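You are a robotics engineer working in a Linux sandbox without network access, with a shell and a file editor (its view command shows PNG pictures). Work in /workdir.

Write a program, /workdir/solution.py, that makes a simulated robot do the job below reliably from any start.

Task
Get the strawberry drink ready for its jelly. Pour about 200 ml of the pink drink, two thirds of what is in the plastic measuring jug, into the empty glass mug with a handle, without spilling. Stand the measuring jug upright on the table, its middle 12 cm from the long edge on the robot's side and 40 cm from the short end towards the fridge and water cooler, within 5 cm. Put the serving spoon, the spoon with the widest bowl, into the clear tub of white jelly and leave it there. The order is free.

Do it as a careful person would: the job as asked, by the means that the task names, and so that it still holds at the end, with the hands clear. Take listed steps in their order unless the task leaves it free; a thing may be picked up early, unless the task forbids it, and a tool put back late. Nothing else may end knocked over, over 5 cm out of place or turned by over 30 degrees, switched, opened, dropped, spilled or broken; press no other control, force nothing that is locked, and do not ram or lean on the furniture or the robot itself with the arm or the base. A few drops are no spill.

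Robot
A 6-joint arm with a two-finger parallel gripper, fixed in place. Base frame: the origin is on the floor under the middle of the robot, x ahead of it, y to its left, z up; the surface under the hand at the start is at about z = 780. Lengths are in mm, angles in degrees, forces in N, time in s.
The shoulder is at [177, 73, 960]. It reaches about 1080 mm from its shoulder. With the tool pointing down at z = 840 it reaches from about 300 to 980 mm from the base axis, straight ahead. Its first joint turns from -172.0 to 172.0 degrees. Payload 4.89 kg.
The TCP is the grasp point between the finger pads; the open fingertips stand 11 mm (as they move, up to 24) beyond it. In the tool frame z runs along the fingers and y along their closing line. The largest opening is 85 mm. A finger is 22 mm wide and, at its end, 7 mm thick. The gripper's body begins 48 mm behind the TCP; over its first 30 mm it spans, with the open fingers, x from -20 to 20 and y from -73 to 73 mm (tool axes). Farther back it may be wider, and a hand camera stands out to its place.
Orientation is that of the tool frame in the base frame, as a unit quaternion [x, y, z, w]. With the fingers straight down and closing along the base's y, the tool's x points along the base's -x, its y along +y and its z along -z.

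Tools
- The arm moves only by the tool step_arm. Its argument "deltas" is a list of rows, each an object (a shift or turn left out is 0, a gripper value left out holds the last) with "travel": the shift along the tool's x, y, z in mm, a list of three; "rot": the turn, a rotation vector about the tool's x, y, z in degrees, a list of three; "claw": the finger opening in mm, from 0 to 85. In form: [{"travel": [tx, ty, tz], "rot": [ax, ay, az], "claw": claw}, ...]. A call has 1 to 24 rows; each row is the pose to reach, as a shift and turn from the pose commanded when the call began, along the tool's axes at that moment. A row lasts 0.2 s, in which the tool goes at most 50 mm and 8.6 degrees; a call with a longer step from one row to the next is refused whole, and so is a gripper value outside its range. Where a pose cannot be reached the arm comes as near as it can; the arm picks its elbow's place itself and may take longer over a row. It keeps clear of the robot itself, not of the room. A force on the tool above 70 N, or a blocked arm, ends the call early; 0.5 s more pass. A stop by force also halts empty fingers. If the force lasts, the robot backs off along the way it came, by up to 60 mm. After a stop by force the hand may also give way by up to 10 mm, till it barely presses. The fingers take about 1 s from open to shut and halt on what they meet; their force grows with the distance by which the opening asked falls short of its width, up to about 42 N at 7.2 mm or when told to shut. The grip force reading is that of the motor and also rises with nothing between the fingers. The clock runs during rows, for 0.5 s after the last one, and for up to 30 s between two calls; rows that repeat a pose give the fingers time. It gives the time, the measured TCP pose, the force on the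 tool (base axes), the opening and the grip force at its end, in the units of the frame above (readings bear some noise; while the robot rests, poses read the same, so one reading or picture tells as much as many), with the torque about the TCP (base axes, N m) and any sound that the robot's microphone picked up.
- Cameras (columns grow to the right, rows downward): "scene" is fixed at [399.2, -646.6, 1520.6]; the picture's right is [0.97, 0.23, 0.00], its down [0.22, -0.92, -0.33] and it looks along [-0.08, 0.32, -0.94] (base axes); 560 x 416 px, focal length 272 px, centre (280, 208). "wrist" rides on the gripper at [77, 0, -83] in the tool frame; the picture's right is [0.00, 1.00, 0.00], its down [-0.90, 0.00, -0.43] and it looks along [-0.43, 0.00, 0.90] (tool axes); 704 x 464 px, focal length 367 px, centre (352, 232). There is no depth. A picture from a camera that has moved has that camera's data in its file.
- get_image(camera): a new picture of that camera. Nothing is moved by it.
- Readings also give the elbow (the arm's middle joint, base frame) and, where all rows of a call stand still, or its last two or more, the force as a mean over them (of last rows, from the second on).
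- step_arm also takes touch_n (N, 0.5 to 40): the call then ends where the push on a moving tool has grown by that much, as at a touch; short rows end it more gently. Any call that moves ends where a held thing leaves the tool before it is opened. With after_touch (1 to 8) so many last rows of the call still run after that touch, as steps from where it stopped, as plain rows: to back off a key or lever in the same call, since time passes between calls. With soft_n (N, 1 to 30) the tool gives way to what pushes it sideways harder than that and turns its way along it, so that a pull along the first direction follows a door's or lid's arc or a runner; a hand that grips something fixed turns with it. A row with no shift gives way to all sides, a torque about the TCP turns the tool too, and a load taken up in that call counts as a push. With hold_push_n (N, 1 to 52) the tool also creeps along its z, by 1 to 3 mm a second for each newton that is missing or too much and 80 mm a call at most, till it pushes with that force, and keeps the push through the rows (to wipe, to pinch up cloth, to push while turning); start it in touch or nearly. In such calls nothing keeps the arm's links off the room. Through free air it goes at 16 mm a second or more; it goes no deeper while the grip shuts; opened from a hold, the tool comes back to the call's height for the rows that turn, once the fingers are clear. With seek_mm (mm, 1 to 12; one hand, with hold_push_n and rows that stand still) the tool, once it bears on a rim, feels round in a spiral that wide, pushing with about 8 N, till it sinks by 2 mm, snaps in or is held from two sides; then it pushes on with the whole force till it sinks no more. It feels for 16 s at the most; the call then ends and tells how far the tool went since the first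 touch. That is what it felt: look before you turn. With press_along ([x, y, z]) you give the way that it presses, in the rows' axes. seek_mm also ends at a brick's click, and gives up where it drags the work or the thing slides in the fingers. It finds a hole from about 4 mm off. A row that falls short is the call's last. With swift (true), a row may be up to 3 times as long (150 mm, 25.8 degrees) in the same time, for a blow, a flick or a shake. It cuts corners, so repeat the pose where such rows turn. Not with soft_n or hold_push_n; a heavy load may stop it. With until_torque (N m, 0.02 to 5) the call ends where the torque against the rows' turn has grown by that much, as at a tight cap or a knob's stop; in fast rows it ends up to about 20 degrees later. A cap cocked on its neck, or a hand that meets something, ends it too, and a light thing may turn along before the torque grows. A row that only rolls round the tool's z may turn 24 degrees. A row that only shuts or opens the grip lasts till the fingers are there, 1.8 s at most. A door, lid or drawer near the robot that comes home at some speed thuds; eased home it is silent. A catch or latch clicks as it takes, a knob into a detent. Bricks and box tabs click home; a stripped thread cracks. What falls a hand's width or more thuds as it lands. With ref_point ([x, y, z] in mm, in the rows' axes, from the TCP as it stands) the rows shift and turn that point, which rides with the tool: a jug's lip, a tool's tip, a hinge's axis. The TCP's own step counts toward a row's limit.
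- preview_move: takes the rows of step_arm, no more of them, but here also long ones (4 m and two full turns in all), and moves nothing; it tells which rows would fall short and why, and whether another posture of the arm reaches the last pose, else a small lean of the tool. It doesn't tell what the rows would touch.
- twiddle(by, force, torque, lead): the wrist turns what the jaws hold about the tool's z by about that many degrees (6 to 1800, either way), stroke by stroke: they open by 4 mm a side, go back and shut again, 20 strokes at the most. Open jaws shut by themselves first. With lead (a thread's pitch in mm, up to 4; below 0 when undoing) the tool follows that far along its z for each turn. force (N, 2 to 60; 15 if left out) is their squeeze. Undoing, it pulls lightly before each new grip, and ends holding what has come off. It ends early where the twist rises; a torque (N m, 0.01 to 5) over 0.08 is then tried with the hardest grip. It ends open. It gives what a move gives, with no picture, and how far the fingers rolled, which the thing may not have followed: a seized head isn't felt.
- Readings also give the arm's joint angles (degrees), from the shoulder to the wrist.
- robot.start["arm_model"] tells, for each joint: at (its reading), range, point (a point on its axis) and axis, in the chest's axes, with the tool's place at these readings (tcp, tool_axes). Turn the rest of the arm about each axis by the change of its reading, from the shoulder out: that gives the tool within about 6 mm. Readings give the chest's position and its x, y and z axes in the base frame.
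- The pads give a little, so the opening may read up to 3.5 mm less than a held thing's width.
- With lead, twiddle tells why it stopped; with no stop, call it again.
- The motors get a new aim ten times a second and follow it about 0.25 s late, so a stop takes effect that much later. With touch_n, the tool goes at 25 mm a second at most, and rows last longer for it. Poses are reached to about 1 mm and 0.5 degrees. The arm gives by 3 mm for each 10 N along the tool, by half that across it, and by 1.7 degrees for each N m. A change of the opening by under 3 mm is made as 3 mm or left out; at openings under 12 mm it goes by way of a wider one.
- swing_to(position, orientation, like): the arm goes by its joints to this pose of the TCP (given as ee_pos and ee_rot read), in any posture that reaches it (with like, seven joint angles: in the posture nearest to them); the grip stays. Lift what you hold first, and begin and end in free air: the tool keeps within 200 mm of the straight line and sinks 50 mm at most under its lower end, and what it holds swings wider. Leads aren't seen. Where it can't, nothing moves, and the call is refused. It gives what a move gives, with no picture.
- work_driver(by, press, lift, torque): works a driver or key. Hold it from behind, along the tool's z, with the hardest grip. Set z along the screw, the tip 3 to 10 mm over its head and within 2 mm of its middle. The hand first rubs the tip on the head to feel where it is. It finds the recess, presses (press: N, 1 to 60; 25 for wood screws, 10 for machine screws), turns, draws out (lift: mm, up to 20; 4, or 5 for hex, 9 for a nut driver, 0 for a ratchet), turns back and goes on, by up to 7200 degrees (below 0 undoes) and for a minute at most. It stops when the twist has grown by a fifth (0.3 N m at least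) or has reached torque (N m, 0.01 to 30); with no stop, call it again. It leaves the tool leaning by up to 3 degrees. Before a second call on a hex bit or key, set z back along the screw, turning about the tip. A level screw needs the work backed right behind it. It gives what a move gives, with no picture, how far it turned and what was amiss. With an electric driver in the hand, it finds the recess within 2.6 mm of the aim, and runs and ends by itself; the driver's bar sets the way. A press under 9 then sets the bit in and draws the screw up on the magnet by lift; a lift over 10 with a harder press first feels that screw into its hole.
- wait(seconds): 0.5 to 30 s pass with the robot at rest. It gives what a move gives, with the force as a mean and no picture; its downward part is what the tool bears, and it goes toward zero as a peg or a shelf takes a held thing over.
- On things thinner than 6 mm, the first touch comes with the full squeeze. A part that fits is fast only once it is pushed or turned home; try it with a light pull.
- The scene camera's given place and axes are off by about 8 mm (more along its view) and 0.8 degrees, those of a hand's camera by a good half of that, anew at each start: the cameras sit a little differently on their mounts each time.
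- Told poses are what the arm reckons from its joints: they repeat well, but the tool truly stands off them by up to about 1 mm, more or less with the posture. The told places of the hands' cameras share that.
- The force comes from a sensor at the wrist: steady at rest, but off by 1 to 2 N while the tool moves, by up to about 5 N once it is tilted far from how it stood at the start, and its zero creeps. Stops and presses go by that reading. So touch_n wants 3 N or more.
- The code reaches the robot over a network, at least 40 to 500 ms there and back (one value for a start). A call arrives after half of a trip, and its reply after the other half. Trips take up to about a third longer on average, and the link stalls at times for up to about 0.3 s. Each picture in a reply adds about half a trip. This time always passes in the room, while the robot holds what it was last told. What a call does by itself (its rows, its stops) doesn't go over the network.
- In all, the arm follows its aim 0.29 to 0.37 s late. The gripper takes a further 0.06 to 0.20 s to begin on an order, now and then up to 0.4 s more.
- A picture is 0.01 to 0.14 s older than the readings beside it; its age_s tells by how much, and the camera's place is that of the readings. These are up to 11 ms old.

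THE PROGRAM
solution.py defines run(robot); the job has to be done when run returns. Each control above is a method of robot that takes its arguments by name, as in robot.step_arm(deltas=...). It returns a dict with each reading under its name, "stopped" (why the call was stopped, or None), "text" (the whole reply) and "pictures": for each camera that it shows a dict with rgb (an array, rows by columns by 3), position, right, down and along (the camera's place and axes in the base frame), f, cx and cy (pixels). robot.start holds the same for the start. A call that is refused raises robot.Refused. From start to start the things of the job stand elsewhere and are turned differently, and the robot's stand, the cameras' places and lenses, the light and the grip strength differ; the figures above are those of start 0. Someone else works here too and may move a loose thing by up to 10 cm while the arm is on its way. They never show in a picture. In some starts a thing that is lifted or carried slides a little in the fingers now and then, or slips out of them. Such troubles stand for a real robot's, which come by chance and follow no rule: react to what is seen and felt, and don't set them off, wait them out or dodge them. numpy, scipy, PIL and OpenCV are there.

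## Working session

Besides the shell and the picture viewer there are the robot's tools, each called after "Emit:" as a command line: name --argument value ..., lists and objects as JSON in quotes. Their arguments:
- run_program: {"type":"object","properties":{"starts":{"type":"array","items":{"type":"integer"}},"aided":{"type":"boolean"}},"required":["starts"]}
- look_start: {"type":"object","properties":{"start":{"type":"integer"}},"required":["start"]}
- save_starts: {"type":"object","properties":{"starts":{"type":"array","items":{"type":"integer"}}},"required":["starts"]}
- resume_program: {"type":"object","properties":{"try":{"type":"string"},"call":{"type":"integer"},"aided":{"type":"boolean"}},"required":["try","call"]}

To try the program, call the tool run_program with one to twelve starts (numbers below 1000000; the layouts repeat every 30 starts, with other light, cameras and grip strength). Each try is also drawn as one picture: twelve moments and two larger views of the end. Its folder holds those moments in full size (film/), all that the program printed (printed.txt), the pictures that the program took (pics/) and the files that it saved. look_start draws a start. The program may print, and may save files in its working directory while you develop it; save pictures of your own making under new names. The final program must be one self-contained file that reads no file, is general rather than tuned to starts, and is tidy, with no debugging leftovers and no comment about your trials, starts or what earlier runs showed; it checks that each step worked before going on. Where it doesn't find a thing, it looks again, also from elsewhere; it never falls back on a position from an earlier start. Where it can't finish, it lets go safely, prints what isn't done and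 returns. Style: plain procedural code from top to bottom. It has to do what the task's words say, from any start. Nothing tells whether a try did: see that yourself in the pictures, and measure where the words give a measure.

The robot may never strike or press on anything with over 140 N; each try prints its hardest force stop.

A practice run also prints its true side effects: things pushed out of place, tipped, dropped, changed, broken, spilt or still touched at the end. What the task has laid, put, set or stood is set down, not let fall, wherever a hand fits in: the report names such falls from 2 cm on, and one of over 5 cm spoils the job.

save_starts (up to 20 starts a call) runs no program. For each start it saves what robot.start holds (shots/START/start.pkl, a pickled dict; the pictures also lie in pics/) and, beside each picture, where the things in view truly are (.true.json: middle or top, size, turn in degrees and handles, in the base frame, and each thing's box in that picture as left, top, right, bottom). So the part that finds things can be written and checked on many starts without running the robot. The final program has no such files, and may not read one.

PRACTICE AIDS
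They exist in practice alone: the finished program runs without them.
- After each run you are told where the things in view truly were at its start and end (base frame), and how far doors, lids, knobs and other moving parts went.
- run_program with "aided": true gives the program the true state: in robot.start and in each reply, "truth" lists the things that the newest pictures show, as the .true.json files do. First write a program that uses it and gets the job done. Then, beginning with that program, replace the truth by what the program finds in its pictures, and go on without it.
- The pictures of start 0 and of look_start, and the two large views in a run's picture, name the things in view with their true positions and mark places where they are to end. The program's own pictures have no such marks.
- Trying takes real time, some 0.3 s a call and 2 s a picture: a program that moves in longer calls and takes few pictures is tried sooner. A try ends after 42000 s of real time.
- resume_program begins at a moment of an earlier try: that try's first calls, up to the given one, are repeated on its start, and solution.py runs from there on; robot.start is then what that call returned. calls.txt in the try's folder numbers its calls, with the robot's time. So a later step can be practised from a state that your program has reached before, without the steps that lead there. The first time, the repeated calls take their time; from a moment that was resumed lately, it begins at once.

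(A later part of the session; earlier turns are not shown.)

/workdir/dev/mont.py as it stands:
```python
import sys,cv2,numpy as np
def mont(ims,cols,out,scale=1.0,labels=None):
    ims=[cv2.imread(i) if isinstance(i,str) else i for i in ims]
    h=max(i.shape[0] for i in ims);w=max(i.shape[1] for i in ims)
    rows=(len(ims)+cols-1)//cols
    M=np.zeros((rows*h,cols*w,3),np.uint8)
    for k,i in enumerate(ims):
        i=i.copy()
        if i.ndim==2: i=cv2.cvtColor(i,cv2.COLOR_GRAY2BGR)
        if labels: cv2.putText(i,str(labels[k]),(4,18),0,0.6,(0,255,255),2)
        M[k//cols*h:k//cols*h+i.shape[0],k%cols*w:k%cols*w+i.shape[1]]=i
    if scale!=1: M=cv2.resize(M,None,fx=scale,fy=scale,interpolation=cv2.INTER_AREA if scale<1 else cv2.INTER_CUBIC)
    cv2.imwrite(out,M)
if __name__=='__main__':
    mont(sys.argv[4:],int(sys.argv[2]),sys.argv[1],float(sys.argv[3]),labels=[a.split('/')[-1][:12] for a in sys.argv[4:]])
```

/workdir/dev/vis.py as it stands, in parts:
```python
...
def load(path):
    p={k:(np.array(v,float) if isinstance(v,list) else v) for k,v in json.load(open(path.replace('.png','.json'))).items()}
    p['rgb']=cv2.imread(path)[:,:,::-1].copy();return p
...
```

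Emit:
run_program --starts '[1,2,3,5]' --aided true

```text
start 1: the program ran to its end; ended at 112 s after 78 calls; force stops 0; side effects: spilled 15 ml or g; something was spilt; picture: runs/010_start1/film.png
truly, at the start (base frame, mm): measuring jug middle [684.0, -205.0, 852.0], turned 123.0 degrees; glass mug middle [510.0, -283.0, 846.0], turned -34.0 degrees; table front strip top [442.0, -442.0, 780.0], turned -135.0 degrees; serving spoon middle [301.0, -564.0, 791.0], turned 112.0 degrees; clear plastic tub middle [624.0, -552.0, 812.0], turned -74.0 degrees
truly, at the end (base frame, mm): measuring jug middle [664.0, -182.0, 852.0], turned 115.0 degrees; glass mug middle [510.0, -283.0, 846.0], turned -34.0 degrees; table front strip top [442.0, -442.0, 780.0], turned -135.0 degrees; serving spoon middle [301.0, -564.0, 791.0], turned 112.0 degrees; clear plastic tub middle [624.0, -552.0, 812.0], turned -74.0 degrees; milk powder sachet middle [997.0, -191.0, 786.0], turned -127.0 degrees; milk powder sachet tear strip middle [1043.0, -225.0, 784.0], turned -127.0 degrees; coconut jelly middle [623.0, -552.0, 790.0]; sugar bowl lid middle [1107.0, -307.0, 856.0], turned -115.0 degrees
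up t 9.3 w 20.9 21.7 (1, array([-48.4,   0.6,  42.3])) None
tilt45 t 14.6 w 20.9 22.1 (44, array([-47.6,   0.1,  42.6])) None
back t 20.2 w 20.9 22.5 (1, array([-48.8,   0.6,  42.3])) None
moved [684.0, -205.0, 852.0] [686.0, -207.0, 852.0]
up t 34.5 w 20.9 21.6 (1, array([-48.8,   0.5,  41.4])) None
tilt45 t 41.0 w 20.9 22.1 (44, array([-47.9,   0.1,  41.4])) None
back t 46.4 w 20.9 21.9 (1, array([-48.1,   0.7,  41.3])) None
moved [686.0, -207.0, 852.0] [688.0, -210.0, 852.0]
up t 59.2 w 20.9 21.9 (1, array([-48.1,  -0.3,  42.2])) None
tilt45 t 64.8 w 20.9 22.0 (44, array([-48.2,  -0.2,  42.7])) None
back t 70.3 w 20.9 21.7 (1, array([-48.3,   0.4,  42.5])) None
moved [688.0, -210.0, 852.0] [689.0, -212.0, 852.0]
up t 83.2 w 20.9 21.9 (2, array([-48.6,   0.7,  40.9])) None
tilt45 t 88.5 w 20.9 21.8 (43, array([-48.1,   0.5,  41.9])) None
back t 94.1 w 20.9 22.1 (2, array([-48.7,   0.8,  41.4])) None
moved [689.0, -212.0, 852.0] [692.0, -215.0, 852.0]
up t 107.0 w 21.1 31.2 (3, array([-40. ,   0.8,  69.2])) None
STOP stopped in row 6: the held thing left the tool; the commanded pose is now the measured one
tilt45 t 112.2 w 0.0 24.0 (0, array([-31.6, -28.6, 224.2])) None

start 2: the program ran to its end; ended at 50 s after 25 calls; force stops 0; side effects: measuring jug tipped; spilled 298 ml or g; something was spilt; picture: runs/010_start2/film.png
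truly, at the start (base frame, mm): measuring jug middle [719.0, -114.0, 852.0], turned 51.0 degrees; glass mug middle [410.0, -359.0, 846.0], turned 44.0 degrees; table front strip top [442.0, -442.0, 780.0], turned -135.0 degrees; serving spoon middle [440.0, -608.0, 791.0], turned 55.0 degrees; clear plastic tub middle [715.0, -612.0, 812.0], turned 38.0 degrees
truly, at the end (base frame, mm): measuring jug middle [894.0, -98.0, 828.0], turned -26.0 degrees; glass mug middle [410.0, -359.0, 846.0], turned 44.0 degrees; table front strip top [442.0, -442.0, 780.0], turned -135.0 degrees; serving spoon middle [440.0, -608.0, 791.0], turned 55.0 degrees; clear plastic tub middle [715.0, -612.0, 812.0], turned 38.0 degrees; milk powder sachet middle [997.0, -191.0, 786.0], turned -127.0 degrees; milk powder sachet tear strip middle [1043.0, -225.0, 784.0], turned -127.0 degrees; orange drink sachet middle [1068.0, -92.0, 784.0], turned -141.0 degrees; orange drink sachet tear strip middle [1094.0, -124.0, 784.0], turned -141.0 degrees; sugar bowl lid middle [1107.0, -307.0, 856.0], turned -115.0 degrees; melon drink sachet middle [1130.0, -171.0, 784.0], turned -124.0 degrees; sugar bowl middle [1107.0, -307.0, 812.0], turned -115.0 degrees; melon drink sachet tear strip middle [1165.0, -194.0, 784.0], turned -124.0 degrees
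up t 13.4 w 20.7 12.3 (1, array([-47.5,  -0.8,  42.7])) None
tilt45 t 20.0 w 20.7 12.0 (44, array([-48.3,  -0.8,  42.8])) None
back t 26.7 w 20.7 12.0 (1, array([-48. ,  -0.7,  43. ])) None
up t 42.1 w 20.7 11.9 (0, array([-47.4,  -0.9,  44.2])) None
STOP stopped in row 6: the held thing left the tool; the commanded pose is now the measured one
tilt45 t 48.7 w 0.0 13.2 (86, array([-50.7,  26.8, 240.7])) None

start 3: the program ran to its end; ended at 175 s after 129 calls; force stops 0; side effects: none; picture: runs/010_start3/film.png
truly, at the start (base frame, mm): measuring jug middle [663.0, -115.0, 852.0], turned -70.0 degrees; glass mug middle [399.0, -482.0, 846.0], turned -173.0 degrees; table front strip top [371.0, -442.0, 780.0], turned -135.0 degrees; serving spoon middle [151.0, -632.0, 791.0], turned -136.0 degrees; clear plastic tub middle [626.0, -604.0, 812.0], turned 149.0 degrees
truly, at the end (base frame, mm): measuring jug middle [668.0, -109.0, 852.0], turned -54.0 degrees; glass mug middle [399.0, -482.0, 846.0], turned -173.0 degrees; table front strip top [371.0, -442.0, 780.0], turned -135.0 degrees; serving spoon middle [151.0, -632.0, 791.0], turned -136.0 degrees; clear plastic tub middle [626.0, -604.0, 812.0], turned 149.0 degrees; milk powder sachet middle [926.0, -191.0, 786.0], turned -127.0 degrees; milk powder sachet tear strip middle [972.0, -225.0, 784.0], turned -127.0 degrees; sugar bowl lid middle [1036.0, -307.0, 856.0], turned -115.0 degrees; orange drink sachet middle [997.0, -92.0, 784.0], turned -141.0 degrees; sugar bowl middle [1036.0, -307.0, 812.0], turned -115.0 degrees; orange drink sachet tear strip middle [1023.0, -124.0, 784.0], turned -141.0 degrees; melon drink sachet middle [1059.0, -171.0, 784.0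], turned -124.0 degrees; melon drink sachet tear strip middle [1094.0, -194.0, 784.0], turned -124.0 degrees
up t 8.7 w 20.7 14.4 (1, array([-47. ,   0.1,  43.5])) None
tilt45 t 14.2 w 20.7 13.5 (44, array([-48.6,   0. ,  44.3])) None
back t 19.4 w 20.7 13.3 (1, array([-47.2,  -0.3,  43. ])) None
moved [663.0, -115.0, 852.0] [662.0, -113.0, 852.0]
up t 32.0 w 20.7 14.2 (1, array([-47.6,  -0.1,  42.7])) None
tilt45 t 37.2 w 20.7 13.0 (44, array([-48.5,   0.1,  42. ])) None
back t 42.4 w 20.7 12.7 (1, array([-47.4,   0. ,  42.6])) None
moved [662.0, -113.0, 852.0] [662.0, -111.0, 852.0]
up t 55.0 w 20.7 16.5 (1, array([-47.4,   0.6,  42.8])) None
tilt45 t 60.5 w 20.7 13.5 (43, array([-48.1,   0. ,  41.7])) None
back t 65.6 w 20.7 13.4 (2, array([-48.5,   0.2,  41.7])) None
moved [662.0, -111.0, 852.0] [660.0, -107.0, 852.0]
up t 78.0 w 20.7 17.0 (2, array([-47.2,   0.4,  42.7])) None
tilt45 t 83.2 w 20.7 12.5 (43, array([-49.1,   0.4,  41.5])) None
back t 88.4 w 20.7 12.7 (2, array([-48.7,   0.7,  42.2])) None
moved [660.0, -107.0, 852.0] [659.0, -104.0, 852.0]
up t 101.0 w 20.7 16.6 (1, array([-47.4,   0. ,  42.8])) None
tilt45 t 106.3 w 21.2 13.0 (44, array([-48.7,   0.4,  42.4])) None
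back t 111.6 w 20.7 13.3 (1, array([-48.4,  -0.4,  42. ])) None
moved [659.0, -104.0, 852.0] [658.0, -101.0, 852.0]
up t 124.1 w 20.7 17.5 (1, array([-46.8,  -0.3,  42. ])) None
tilt45 t 129.3 w 20.7 12.8 (43, array([-48.4,   0.8,  41.8])) None
back t 134.5 w 20.7 13.1 (2, array([-48.5,   0.8,  41.6])) None
moved [658.0, -101.0, 852.0] [657.0, -98.0, 852.0]
up t 146.7 w 20.7 13.8 (1, array([-47.7,  -0.2,  43.2])) None
tilt45 t 152.1 w 20.7 12.7 (44, array([-47.9,   0.4,  43.3])) None
back t 157.2 w 20.7 12.9 (1, array([-47.8,   1. ,  42.9])) None
moved [657.0, -98.0, 852.0] [656.0, -96.0, 852.0]
up t 169.6 w 21.2 21.6 (2, array([-40.6,  -0.1,  63.6])) None
STOP stopped in row 5: the held thing left the tool; the commanded pose is now the measured one
tilt45 t 174.4 w 0.0 15.4 (0, array([-217.8,   36.8,  117.3])) None

start 5: the program ran to its end; ended at 195 s after 135 calls; force stops 0; side effects: none; picture: runs/010_start5/film.png
truly, at the start (base frame, mm): measuring jug middle [670.0, -297.0, 852.0], turned -90.0 degrees; glass mug middle [435.0, -395.0, 846.0], turned 146.0 degrees; table front strip top [371.0, -442.0, 780.0], turned -135.0 degrees; serving spoon middle [45.0, -778.0, 791.0], turned 5.0 degrees; clear plastic tub middle [631.0, -637.0, 812.0], turned -59.0 degrees
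truly, at the end (base frame, mm): measuring jug middle [670.0, -276.0, 852.0], turned -87.0 degrees; glass mug middle [435.0, -395.0, 846.0], turned 146.0 degrees; table front strip top [371.0, -442.0, 780.0], turned -135.0 degrees; serving spoon middle [45.0, -778.0, 791.0], turned 5.0 degrees; clear plastic tub middle [631.0, -637.0, 812.0], turned -59.0 degrees; coconut jelly middle [630.0, -637.0, 790.0]; milk powder sachet middle [926.0, -191.0, 786.0], turned -127.0 degrees; milk powder sachet tear strip middle [972.0, -225.0, 784.0], turned -127.0 degrees; sugar bowl lid middle [1036.0, -307.0, 856.0], turned -115.0 degrees; sugar bowl middle [1036.0, -307.0, 812.0], turned -115.0 degrees
truly, parts that move: golden syrup bottle flip lid turns from 0 (shut) to 150 (open) degrees: -0 at the start, -0 to -0 on the way, -0 at the end
up t 8.3 w 20.8 20.6 (2, array([-47.7,   0.4,  43. ])) None
tilt45 t 13.9 w 20.8 18.5 (43, array([-49. ,  -0.5,  42.9])) None
back t 19.7 w 20.8 17.6 (2, array([-47.7,  -0.1,  42.6])) None
moved [670.0, -297.0, 852.0] [670.0, -293.0, 852.0]
up t 32.8 w 20.8 19.8 (1, array([-47.6,   0.6,  42.5])) None
tilt45 t 38.1 w 20.8 17.7 (43, array([-48.7,   0.1,  42. ])) None
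back t 43.5 w 20.8 17.9 (2, array([-48.7,   0.4,  42.1])) None
moved [670.0, -293.0, 852.0] [670.0, -290.0, 852.0]
up t 57.0 w 20.8 19.8 (1, array([-48.2,  -0.1,  42.6])) None
tilt45 t 62.4 w 20.8 18.0 (43, array([-48.6,  -0.3,  43. ])) None
back t 68.0 w 20.8 18.0 (1, array([-47.9,  -0.2,  42.4])) None
moved [670.0, -290.0, 852.0] [669.0, -287.0, 852.0]
up t 81.1 w 20.8 17.5 (1, array([-48.2,  -0.3,  41.8])) None
tilt45 t 86.8 w 20.8 17.1 (43, array([-48.9,  -0.3,  42.6])) None
back t 92.2 w 20.8 17.8 (1, array([-48.5,  -0.1,  41.5])) None
moved [669.0, -287.0, 852.0] [670.0, -285.0, 852.0]
up t 105.5 w 20.8 20.0 (2, array([-47.4,  -0.2,  42.7])) None
tilt45 t 110.9 w 21.1 17.3 (43, array([-48.4,  -0.8,  42.4])) None
back t 116.4 w 21.1 17.8 (1, array([-48.3,  -0. ,  41.6])) None
moved [670.0, -285.0, 852.0] [670.0, -283.0, 852.0]
up t 129.5 w 20.8 19.0 (2, array([-47.5,  -0.4,  42.5])) None
tilt45 t 134.9 w 20.8 17.8 (44, array([-49.4,  -0.5,  42.7])) None
back t 140.4 w 20.8 17.6 (1, array([-48.4,  -0.7,  42.1])) None
moved [670.0, -283.0, 852.0] [670.0, -281.0, 852.0]
up t 153.7 w 20.8 20.0 (1, array([-47.6,  -0. ,  42.4])) None
tilt45 t 159.1 w 20.8 17.8 (44, array([-49.3,   0.2,  42.5])) None
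back t 164.5 w 20.8 18.2 (1, array([-48.5,  -0.2,  42.1])) None
moved [670.0, -281.0, 852.0] [670.0, -278.0, 852.0]
up t 177.7 w 20.8 19.5 (1, array([-47.9,  -0.1,  42.2])) None
tilt45 t 183.5 w 20.8 17.6 (44, array([-48.8,   0.5,  41.8])) None
back t 189.1 w 20.8 18.2 (1, array([-47.6,  -0.2,  42.4])) None
```

```bash
cd /workdir && ls && ls dev runs view shots | head -100 && cat dev/kin.py && cat dev/ex.py
```

```text
dev
pics
runs
shots
solution.py
start0
view
dev:
__pycache__
cal.py
ex.py
kin.py
mont.py
vis.py

runs:
002_start0
003_start0
004_start0
005_start1
006_start0
006_start1
007_start0
007_start1
008_start1
008_start2
008_start3
008_start4
008_start5
008_start6
009_start1
009_start4
010_start1
010_start2
010_start3
010_start5

shots:
0
1
10
11
12
13
14
15
16
17
18
19
2
3
4
5
6
7
8
9

view:
a.png
b.png
c.png
import numpy as np
from scipy.spatial.transform import Rotation as Rot
UP=np.array([0,0,1.])
BASE=np.array([60.,0,960.]);A2,A3,D4,D5,D6=425.,392.,134.,100.,242.
LO=np.array([-170,-95,2,-66,-170,-175.]);HI=np.array([170,112,164,273,170,175.])
def unit(v):
    v=np.asarray(v,float);return v/np.linalg.norm(v)
def fk(q):
    a,b,c,e5,f,g=np.radians(q)
    d=np.array([np.cos(a),np.sin(a),0]);n=np.array([-np.sin(a),np.cos(a),0])
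    u=lambda t:d*np.sin(t)+UP*np.cos(t)
    el=BASE+A2*u(b);w1=el+A3*u(b+c);ph=b+c-e5
    e=u(ph+np.pi/2);w=u(ph+np.pi)
    w2=w1+D4*n;w3=w2+D5*e
    z=n*np.cos(f)+w*np.sin(f);x0=-e;y0=np.cross(z,x0)
    x=x0*np.cos(g)+y0*np.sin(g)
    return w3+D6*z,np.column_stack([x,np.cross(z,x),z]),[el,w1,w2,w3]
def ik(p,R,flip=1):
    z=R[:,2];c=p-D6*z-BASE;r=np.hypot(c[0],c[1])
    if r<D4+1:return None
    a=np.arctan2(c[1],c[0])-np.arcsin(D4/r)
    d=np.array([np.cos(a),np.sin(a),0]);n=np.array([-np.sin(a),np.cos(a),0])
    f=flip*np.arccos(np.clip(z@n,-1,1))
    ph=np.arctan2(-(z@d)*flip,-z[2]*flip)
    e=d*np.cos(ph)-UP*np.sin(ph)
    w=c-D5*e;h,v=w@d,w[2]
    k=(h*h+v*v-A2**2-A3**2)/(2*A2*A3)
    if abs(k)>1:return None
    cc=np.arccos(k);b=np.arctan2(h,v)-np.arctan2(A3*np.sin(cc),A2+A3*k)
    g=np.arctan2(R[:,0]@np.cross(z,-e),R[:,0]@-e)
    q=np.degrees([a,b,cc,b+cc-ph,f,g])
    q[3]=(q[3]+76.5)%360-76.5
    q[0]=(q[0]+180)%360-180
    return q
def ok(q,m=2):
    return q is not None and (q>LO+m).all() and (q<HI-m).all()
def q6(r):
    j=r['joint angles'];return np.array(j[:2]+j[3:])
def q7(q):
    return [float(v) for v in (q[0],q[1],0,q[2],q[3],q[4],q[5])]
def pose(r):
    return np.array(r['ee_pos'],float),Rot.from_quat(r['ee_rot']).as_matrix()
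CAMP=np.array([77,0,-83.]);CAMR=np.column_stack([[0,1,0],[-0.903,0,-0.43],[-0.43,0,0.903]])
def cam_pose(eye,target,right):
    al=unit(np.array(target)-eye);rt=unit(right-al*(al@right));C=np.column_stack([rt,np.cross(al,rt),al])
    R=Rot.from_matrix(C@CAMR.T).as_matrix()
    return eye-R@CAMP,R
def hv(deg):
    return np.array([np.cos(np.radians(deg)),np.sin(np.radians(deg)),0])
from kin import *
import pickle
def truth(r):
    return {t['name']:t for t in r['truth']}
def swing(robot,p,R,flip=1):
    q=ik(p,R,flip)
    if not ok(q):
        print('no ik',np.round(p),q);return None
    try:
        r=robot.swing_to(position=[float(v) for v in p],orientation=[float(v) for v in Rot.from_matrix(R).as_quat()],like=q7(q))
    except robot.Refused as e:
        print('refused',e);return None
    if r['stopped']:print('STOP',r['stopped'])
    return r
def line(robot,r,p,R,claw=None,v=40,w=7,**kw):
    p0,R0=pose(r)
    t=R0.T@(p-p0);rv=np.degrees(Rot.from_matrix(R0.T@R).as_rotvec())
    n=int(np.ceil(max(np.linalg.norm(t)/v,np.linalg.norm(rv)/w,1)))
    if n>24:
        m=Rot.from_rotvec(np.radians(rv/2)).as_matrix()
        r=line(robot,r,(p+p0)/2,R0@m,claw,v,w,**kw)
        if r['stopped']:return r
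        return line(robot,r,p,R,claw,v,w,**kw)
    rows=[{'travel':(t*k/n).tolist(),'rot':(rv*k/n).tolist()} for k in range(1,n+1)]
    if claw is not None:
        for x in rows:x['claw']=claw
    r=robot.step_arm(deltas=rows,**kw)
    if r['stopped']:print('STOP',r['stopped'])
    return r
def view(robot,eye,target,rights):
    best=None
    for rt in rights:
        p,R=cam_pose(np.array(eye,float),np.array(target,float),rt)
        q=ik(p,R)
        if ok(q,4):
            J=fk(q)[2]
            if min(j[2] for j in J)<960 or p[2]<830: continue
            best=(p,R);break
    if best is None: print('no view',eye);return
    r=swing(robot,*best)
    if r: 
        robot.get_image(camera='wrist');print('view',np.round(eye),np.round(target),r['time'])
    return r
def RZ(d):return Rot.from_euler('z',d,degrees=True).as_matrix()
def RY(d):return Rot.from_euler('y',d,degrees=True).as_matrix()
def path(robot,r,poses,claw=None,**kw):
    for i in range(0,len(poses),24):
        p0,R0=pose(r)
        rows=[{'travel':(R0.T@(p-p0)).tolist(),'rot':np.degrees(Rot.from_matrix(R0.T@R).as_rotvec()).tolist()} for p,R in poses[i:i+24]]
        if claw is not None:
            for x in rows:x['claw']=claw
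        r=robot.step_arm(deltas=rows,**kw)
        if r['stopped']:print('STOP',r['stopped']);break
    return r
def show(tag,r):
    print(tag,r['time'],r['ee_pos'],'F',r.get('mean force',r['wrist_force']),'T',r['torque'],'w',r['gripper_width'],r['grip_force'],r['joint angles'],[l for l in r['text'].split('\n') if 'sound' in l or 'hear' in l])
def tshow(r,names=('measuring jug',)):
    T=truth(r)
    for n in names:
        if n in T:print('   ',T[n])
```

```bash
cd /workdir && cat solution.py && cat dev/vis.py && cat dev/cal.py
```

```text
import sys,os,pickle
sys.path.insert(0,'/workdir/dev')
from ex import *
def run(robot):
    T=truth(robot.start)
    D=np.diag([1,-1,-1.])
    G=[(f'hook l{l} x{x} z{z}',np.array([x,0,z]),RY(l)@D,50) for l,x,z in [(15,72.5,102)]*8]
    T.update(truth(robot.get_image(camera='scene')))
    for name,Gp,GR,op in G:
      for k in range(2):
        jy=T['measuring jug']['yaw'];j=np.array(T['measuring jug']['centre'])-16.5*hv(jy);j[2]=780
        p,R=j+RZ(jy)@Gp,RZ(jy)@GR
        r=swing(robot,p-R[:,2]*90,R)
        T0=T['measuring jug']['centre'];T.update(truth(robot.get_image(camera='wrist')))
        if np.linalg.norm(np.array(T0)-T['measuring jug']['centre'])<2:break
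        print('moved',T0,T['measuring jug']['centre'])
      if 1:
        r=line(robot,r,p,R,claw=op,v=20);
        r=robot.step_arm(deltas=[{'claw':0}]);
        def rep(tag,r,pic=True):
            s=''
            if pic:
                T=truth(robot.get_image(camera='wrist'));t=T['measuring jug'];P,Q=pose(r);s=t['tilt'],np.round(Q.T@(t['centre']-P),1)
            print(tag,'t',r['time'],'w',r['gripper_width'],r['grip_force'],s,r['stopped'])
            return r['gripper_width']<3 or (pic and tag=='up' and s[0]>11)
        r=line(robot,r,p+UP*30,R,v=6)
        if not rep('up',r):
            r=line(robot,r,p+UP*150,R,v=20)
            R2=RZ(jy)@RY(-45)@RZ(-jy)@R
            r=line(robot,r,p+UP*180+hv(-45)*100,R2,w=4)
            if rep('tilt45',r):return
            r=line(robot,r,p+UP*150,R,w=4)
            r=line(robot,r,p+UP*30,R,v=20)
            if rep('back',r):return
        r=line(robot,r,p,R,v=6)
        r=robot.step_arm(deltas=[{'claw':op}]);
        r=line(robot,r,p-R[:,2]*90,R,v=20)
import json,cv2,numpy as np
from kin import *
from mont import mont
def load(path):
    p={k:(np.array(v,float) if isinstance(v,list) else v) for k,v in json.load(open(path.replace('.png','.json'))).items()}
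    p['rgb']=cv2.imread(path)[:,:,::-1].copy();return p
def proj(p,X):
    d=np.asarray(X,float)-p['position'];z=np.maximum(d@p['along'],1e-3)
    return np.stack([p['cx']-.5+p['f']*(d@p['right'])/z,p['cy']-.5+p['f']*(d@p['down'])/z],-1)
def ray(p,uv):
    uv=np.asarray(uv,float)
    return p['along']+((uv[...,0:1]-p['cx']+.5)*p['right']+(uv[...,1:2]-p['cy']+.5)*p['down'])/p['f']
def onz(p,uv,z):
    d=ray(p,uv);return p['position']+d*((z-p['position'][2])/d[...,2:3])
def plane(p,o,a,b,ar,br,s=4,grid=10):
    A,B=np.meshgrid(np.arange(ar[0],ar[1],1/s),np.arange(br[1],br[0],-1/s))
    uv=proj(p,np.array(o)+A[...,None]*a+B[...,None]*b).astype(np.float32)
    im=cv2.remap(p['rgb'],uv[...,0],uv[...,1],cv2.INTER_CUBIC)[:,:,::-1].copy()
    if grid:
        o2=im.copy()
        for x in range(int(np.ceil(ar[0]/grid))*grid,ar[1],grid):
            cv2.line(o2,(int((x-ar[0])*s),0),(int((x-ar[0])*s),im.shape[0]),(0,255,0) if x%50==0 else (255,255,0),1)
        for y in range(int(np.ceil(br[0]/grid))*grid,br[1],grid):
            cv2.line(o2,(0,int((br[1]-y)*s)),(im.shape[1],int((br[1]-y)*s)),(0,255,0) if y%50==0 else (255,255,0),1)
        im=cv2.addWeighted(im,.75,o2,.25,0)
        for x in range(int(np.ceil(ar[0]/20))*20,ar[1],20):cv2.putText(im,str(x),(int((x-ar[0])*s),12),0,.4,(0,255,255),1)
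        for y in range(int(np.ceil(br[0]/20))*20,br[1],20):cv2.putText(im,str(y),(0,int((br[1]-y)*s)),0,.4,(0,255,255),1)
    return im
from vis import *
from scipy.optimize import least_squares
import glob,itertools
TZ=780.
def finger_mask(shape):
    m=np.ones(shape[:2],np.uint8)
    cv2.fillPoly(m,[np.array([[0,405],[90,380],[185,295],[250,290],[250,360],[220,464],[0,464]]),np.array([[704,405],[640,380],[530,295],[470,290],[470,360],[510,464],[704,464]])],0)
    return m
def ortho(p,x0,y0,w,h,s=1.5):
    X,Y=np.meshgrid(x0+s*np.arange(w),y0+s*np.arange(h))
    P=np.stack([X,Y,np.full_like(X,TZ)],-1)
    uv=proj(p,P).astype(np.float32)
    g=np.log(p['rgb'].astype(np.float32).mean(2)+8)
    im=cv2.remap(cv2.GaussianBlur(g,(0,0),.7),uv[...,0],uv[...,1],cv2.INTER_LINEAR)
    m=cv2.remap(finger_mask(g.shape),uv[...,0],uv[...,1],cv2.INTER_NEAREST)
    d=P-p['position'];m[-d[...,2]/np.linalg.norm(d,axis=-1)<.45]=0
    return cv2.GaussianBlur(im,(0,0),.8)-cv2.GaussianBlur(im,(0,0),4),m
def matches(ps,s=1.5,H=14,S=10):
    x0,y0,w,h=-200,-1100,850,850
    O=[ortho(p,x0,y0,w,h,s) for p in ps]
    E=[cv2.erode(m,np.ones((2*(H+S)+1,)*2,np.uint8),borderValue=0) for _,m in O]
    out=[]
    for i,j in itertools.combinations(range(len(ps)),2):
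        both=(E[i]&E[j])[::24,::24]
        for r,c in zip(*np.nonzero(both)):
            r*=24;c*=24
            a=O[i][0][r-H:r+H+1,c-H:c+H+1];b=O[j][0][r-H-S:r+H+S+1,c-H-S:c+H+S+1]
            if a.std()>.05:continue
            n=cv2.matchTemplate(b,a,cv2.TM_CCOEFF_NORMED);_,v,_,(u,t)=cv2.minMaxLoc(n)
            if v<.7 or not(0<u<2*S and 0<t<2*S):continue
            du=.5*(n[t,u-1]-n[t,u+1])/(n[t,u-1]-2*v+n[t,u+1]);dv=.5*(n[t-1,u]-n[t+1,u])/(n[t-1,u]-2*v+n[t+1,u])
            A=np.array([x0+s*c,y0+s*r,TZ]);B=A+[s*(u+du-S),s*(t+dv-S),0]
            out.append((i,j,*proj(ps[i],A),*proj(ps[j],B)))
    return np.array(out)
def corr(p,x):
    C=np.column_stack([p['right'],p['down'],p['along']]);C=Rot.from_matrix(C).as_matrix();C2=C@Rot.from_rotvec(np.radians(x[3:6])).as_matrix()
    q=dict(p,position=p['position']+C@x[:3],right=C2[:,0],down=C2[:,1],along=C2[:,2])
    if len(x)>6:q['f']=p['f']*(1+x[6]/100)
    return q
def solve(ps,M,n=6):
    def res(x):
        qs=[corr(p,x) for p in ps];A=np.zeros((len(M),3));B=A.copy()
        k1=x[7] if n>7 else 0;Z=TZ+(x[8] if n>8 else 0)
        def und(q,uv):
            c=np.array([q['cx']-.5,q['cy']-.5]);d=uv-c;return c+d*(1+k1/100*(d**2).sum(1,keepdims=True)/q['f']**2)
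            a=M[:,0]==k;b=M[:,1]==k
            A[a]=onz(q,und(q,M[a,2:4]),Z);B[b]=onz(q,und(q,M[b,4:6]),Z)
        return (A-B)[:,:2].ravel()
    r=least_squares(res,np.zeros(n),loss='cauchy',f_scale=1.)
    return r.x,np.median(np.abs(res(np.zeros(n)))),np.median(np.abs(r.fun))
if __name__=='__main__':
    import sys
    ps=[load(f) for f in sorted(glob.glob(sys.argv[1]+'/pics/*wrist.png'))]
    M=matches(ps);print(len(M))
    for n in (6,7,8,9):print(*[np.round(v,2) for v in solve(ps,M,n)])
```

View /workdir/start0/pics/000_scene.png

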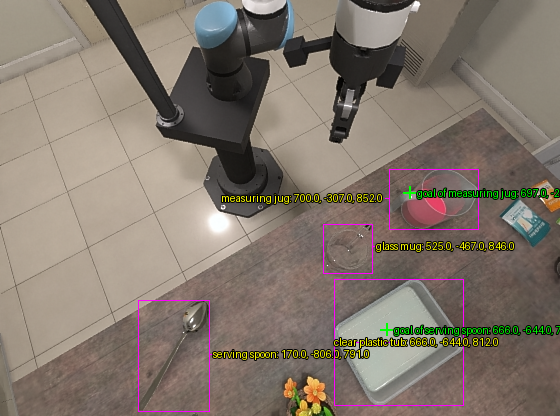

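View /workdir/start0/pics/000_wrist.png

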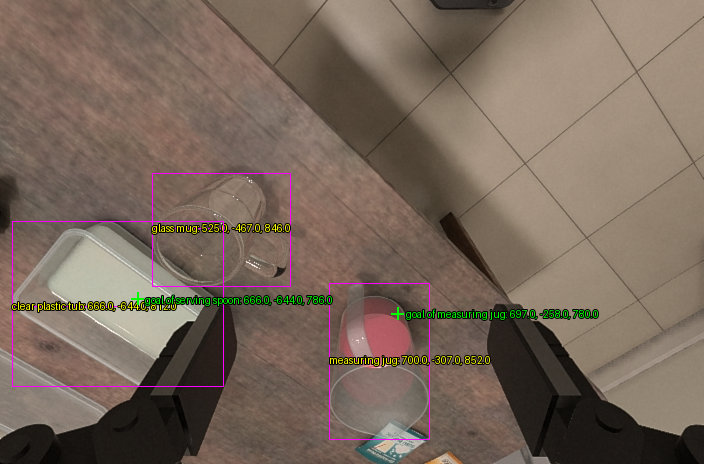

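```bash
cd /workdir && cat shots/0/pics/000_scene.true.json | head -c 3000; echo; python3 - <<'E'
import json,pickle,numpy as np
for s in range(20):
    T={}
    for c in ('scene','wrist'):
        for t in json.load(open(f'shots/{s}/pics/000_{c}.true.json')) if isinstance(json.load(open(f'shots/{s}/pics/000_{c}.true.json')),list) else json.load(open(f'shots/{s}/pics/000_{c}.true.json'))['things']:
            T[t['name']]=t
    st=pickle.load(open(f'shots/{s}/start.pkl','rb'))
    print(s,np.round(st['ee_pos']),[ (n[:6],T[n]['centre'][:2],T[n]['yaw']) if n in T else None for n in ('measuring jug','glass mug','clear plastic tub','serving spoon')])
E
```

```text
{"time_s": 0.0, "things": [{"name": "measuring jug", "centre": [700.0, -307.0, 852.0], "size": [173.0, 120.0, 145.0], "yaw": -163.0, "tilt": 0, "foot_top_z": [780.0, 925.0], "handles": [[623.0, -330.0, 860.0]], "box": [389, 169, 478, 229]}, {"name": "glass mug", "centre": [525.0, -467.0, 846.0], "size": [137.0, 88.0, 132.0], "yaw": 59.0, "tilt": 0, "foot_top_z": [780.0, 912.0], "box": [323, 224, 372, 273]}, {"name": "table front strip", "top": [442.0, -513.0, 780.0], "size": [1120.0, 240.0], "yaw": -135.0}, {"name": "serving spoon", "centre": [170.0, -806.0, 791.0], "size": [268.0, 57.0, 21.0], "yaw": 74.0, "tilt": 0, "foot_top_z": [780.0, 802.0], "handles": [[160.0, -842.0, 790.0]], "box": [138, 300, 209, 411]}, {"name": "clear plastic tub", "centre": [666.0, -644.0, 812.0], "size": [251.0, 178.0, 64.0], "yaw": 43.0, "tilt": 0, "foot_top_z": [780.0, 844.0], "box": [334, 279, 463, 405]}]}
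0 [ 421. -328. 1148.] [('measur', [700.0, -307.0], -163.0), ('glass ', [525.0, -467.0], 59.0), ('clear ', [666.0, -644.0], 43.0), ('servin', [170.0, -806.0], 74.0)]
1 [ 164. -445. 1240.] [('measur', [684.0, -205.0], 123.0), ('glass ', [510.0, -283.0], -34.0), ('clear ', [624.0, -552.0], -74.0), ('servin', [301.0, -564.0], 112.0)]
2 [ 152. -540. 1234.] [('measur', [719.0, -114.0], 51.0), ('glass ', [410.0, -359.0], 44.0), ('clear ', [715.0, -612.0], 38.0), ('servin', [440.0, -608.0], 55.0)]
3 [ 519.   33. 1209.] [('measur', [663.0, -115.0], -70.0), ('glass ', [399.0, -482.0], -173.0), ('clear ', [626.0, -604.0], 149.0), ('servin', [151.0, -632.0], -136.0)]
4 [ 626.  107. 1145.] [('measur', [698.0, -282.0], 44.0), ('glass ', [480.0, -394.0], 57.0), ('clear ', [778.0, -545.0], 30.0), ('servin', [248.0, -578.0], -124.0)]
5 [ 439. -322. 1219.] [('measur', [670.0, -297.0], -90.0), ('glass ', [435.0, -395.0], 146.0), ('clear ', [631.0, -637.0], -59.0), ('servin', [45.0, -778.0], 5.0)]
6 [ 164. -420. 1162.] [('measur', [674.0, -240.0], -170.0), ('glass ', [500.0, -423.0], -122.0), ('clear ', [599.0, -646.0], -35.0), ('servin', [64.0, -774.0], -155.0)]
7 [ 140. -453. 1215.] [('measur', [655.0, -146.0], 20.0), ('glass ', [382.0, -485.0], -64.0), ('clear ', [703.0, -603.0], -68.0), ('servin', [69.0, -825.0], 5.0)]
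8 [ 113. -501. 1196.] [('measur', [651.0, -293.0], 27.0), ('glass ', [502.0, -394.0], -61.0), ('clear ', [814.0, -632.0], 45.0), ('servin', [112.0, -679.0], -119.0)]
9 [ 165. -510. 1246.] [('measur', [629.0, -171.0], -13.0), ('glass ', [412.0, -508.0], -126.0), ('clear ', [634.0, -620.0], 96.0), ('servin', [103.0, -798.0], 62.0)]
10 [ 318. -360. 1199.] [('measur', [519.0, -362.0], -19.0), ('glass ', [328.0, -448.0], -116.0), ('clear ', [672.0, -540.0], 52.0), ('servin', [63.0, -829.0], 175.0)]
11 [ 533. -173. 1191.] [('measur', [751.0, -182.0], 143.0), ('glass ', [463.0, -497.0], 146.0), ('clear ', [748.0, -690.0], -138.0), ('servin', [144.0, -638.0], -150.0)]
12 [ 426. -376. 1205.] [('measur', [615.0, -139.0], 101.0), ('glass ', [478.0, -470.0], 64.0), ('clear ', [717.0, -586.0], 86.0), ('servin', [274.0, -413.0], -129.0)]
13 [ 118. -459. 1193.] [('measur', [745.0, -198.0], 119.0), ('glass ', [519.0, -445.0], 19.0), ('clear ', [661.0, -633.0], -49.0), ('servin', [280.0, -631.0], 108.0)]
14 [ 460. -232. 1236.] [('measur', [689.0, -117.0], 19.0), ('glass ', [457.0, -514.0], -62.0), ('clear ', [723.0, -536.0], 43.0), ('servin', [305.0, -630.0], 162.0)]
15 [ 188. -436. 1207.] [('measur', [595.0, -422.0], -59.0), ('glass ', [499.0, -540.0], -38.0), ('clear ', [725.0, -652.0], -35.0), ('servin', [177.0, -689.0], -100.0)]
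16 [ 195. -450. 1220.] [('measur', [584.0, -194.0], 28.0), ('glass ', [318.0, -468.0], -68.0), ('clear ', [599.0, -579.0], -95.0), ('servin', [103.0, -676.0], -76.0)]
17 [ 285. -431. 1216.] [('measur', [583.0, -314.0], -8.0), ('glass ', [322.0, -493.0], -28.0), ('clear ', [700.0, -600.0], 24.0), ('servin', [47.0, -747.0], 39.0)]
18 [ 485. -281. 1228.] [('measur', [695.0, -234.0], -161.0), ('glass ', [416.0, -501.0], 132.0), ('clear ', [653.0, -649.0], -57.0), ('servin', [159.0, -728.0], -70.0)]
19 [ 540. -149. 1166.] [('measur', [469.0, -366.0], 102.0), ('glass ', [294.0, -507.0], -66.0), ('clear ', [703.0, -626.0], -130.0), ('servin', [114.0, -749.0], -24.0)]
```

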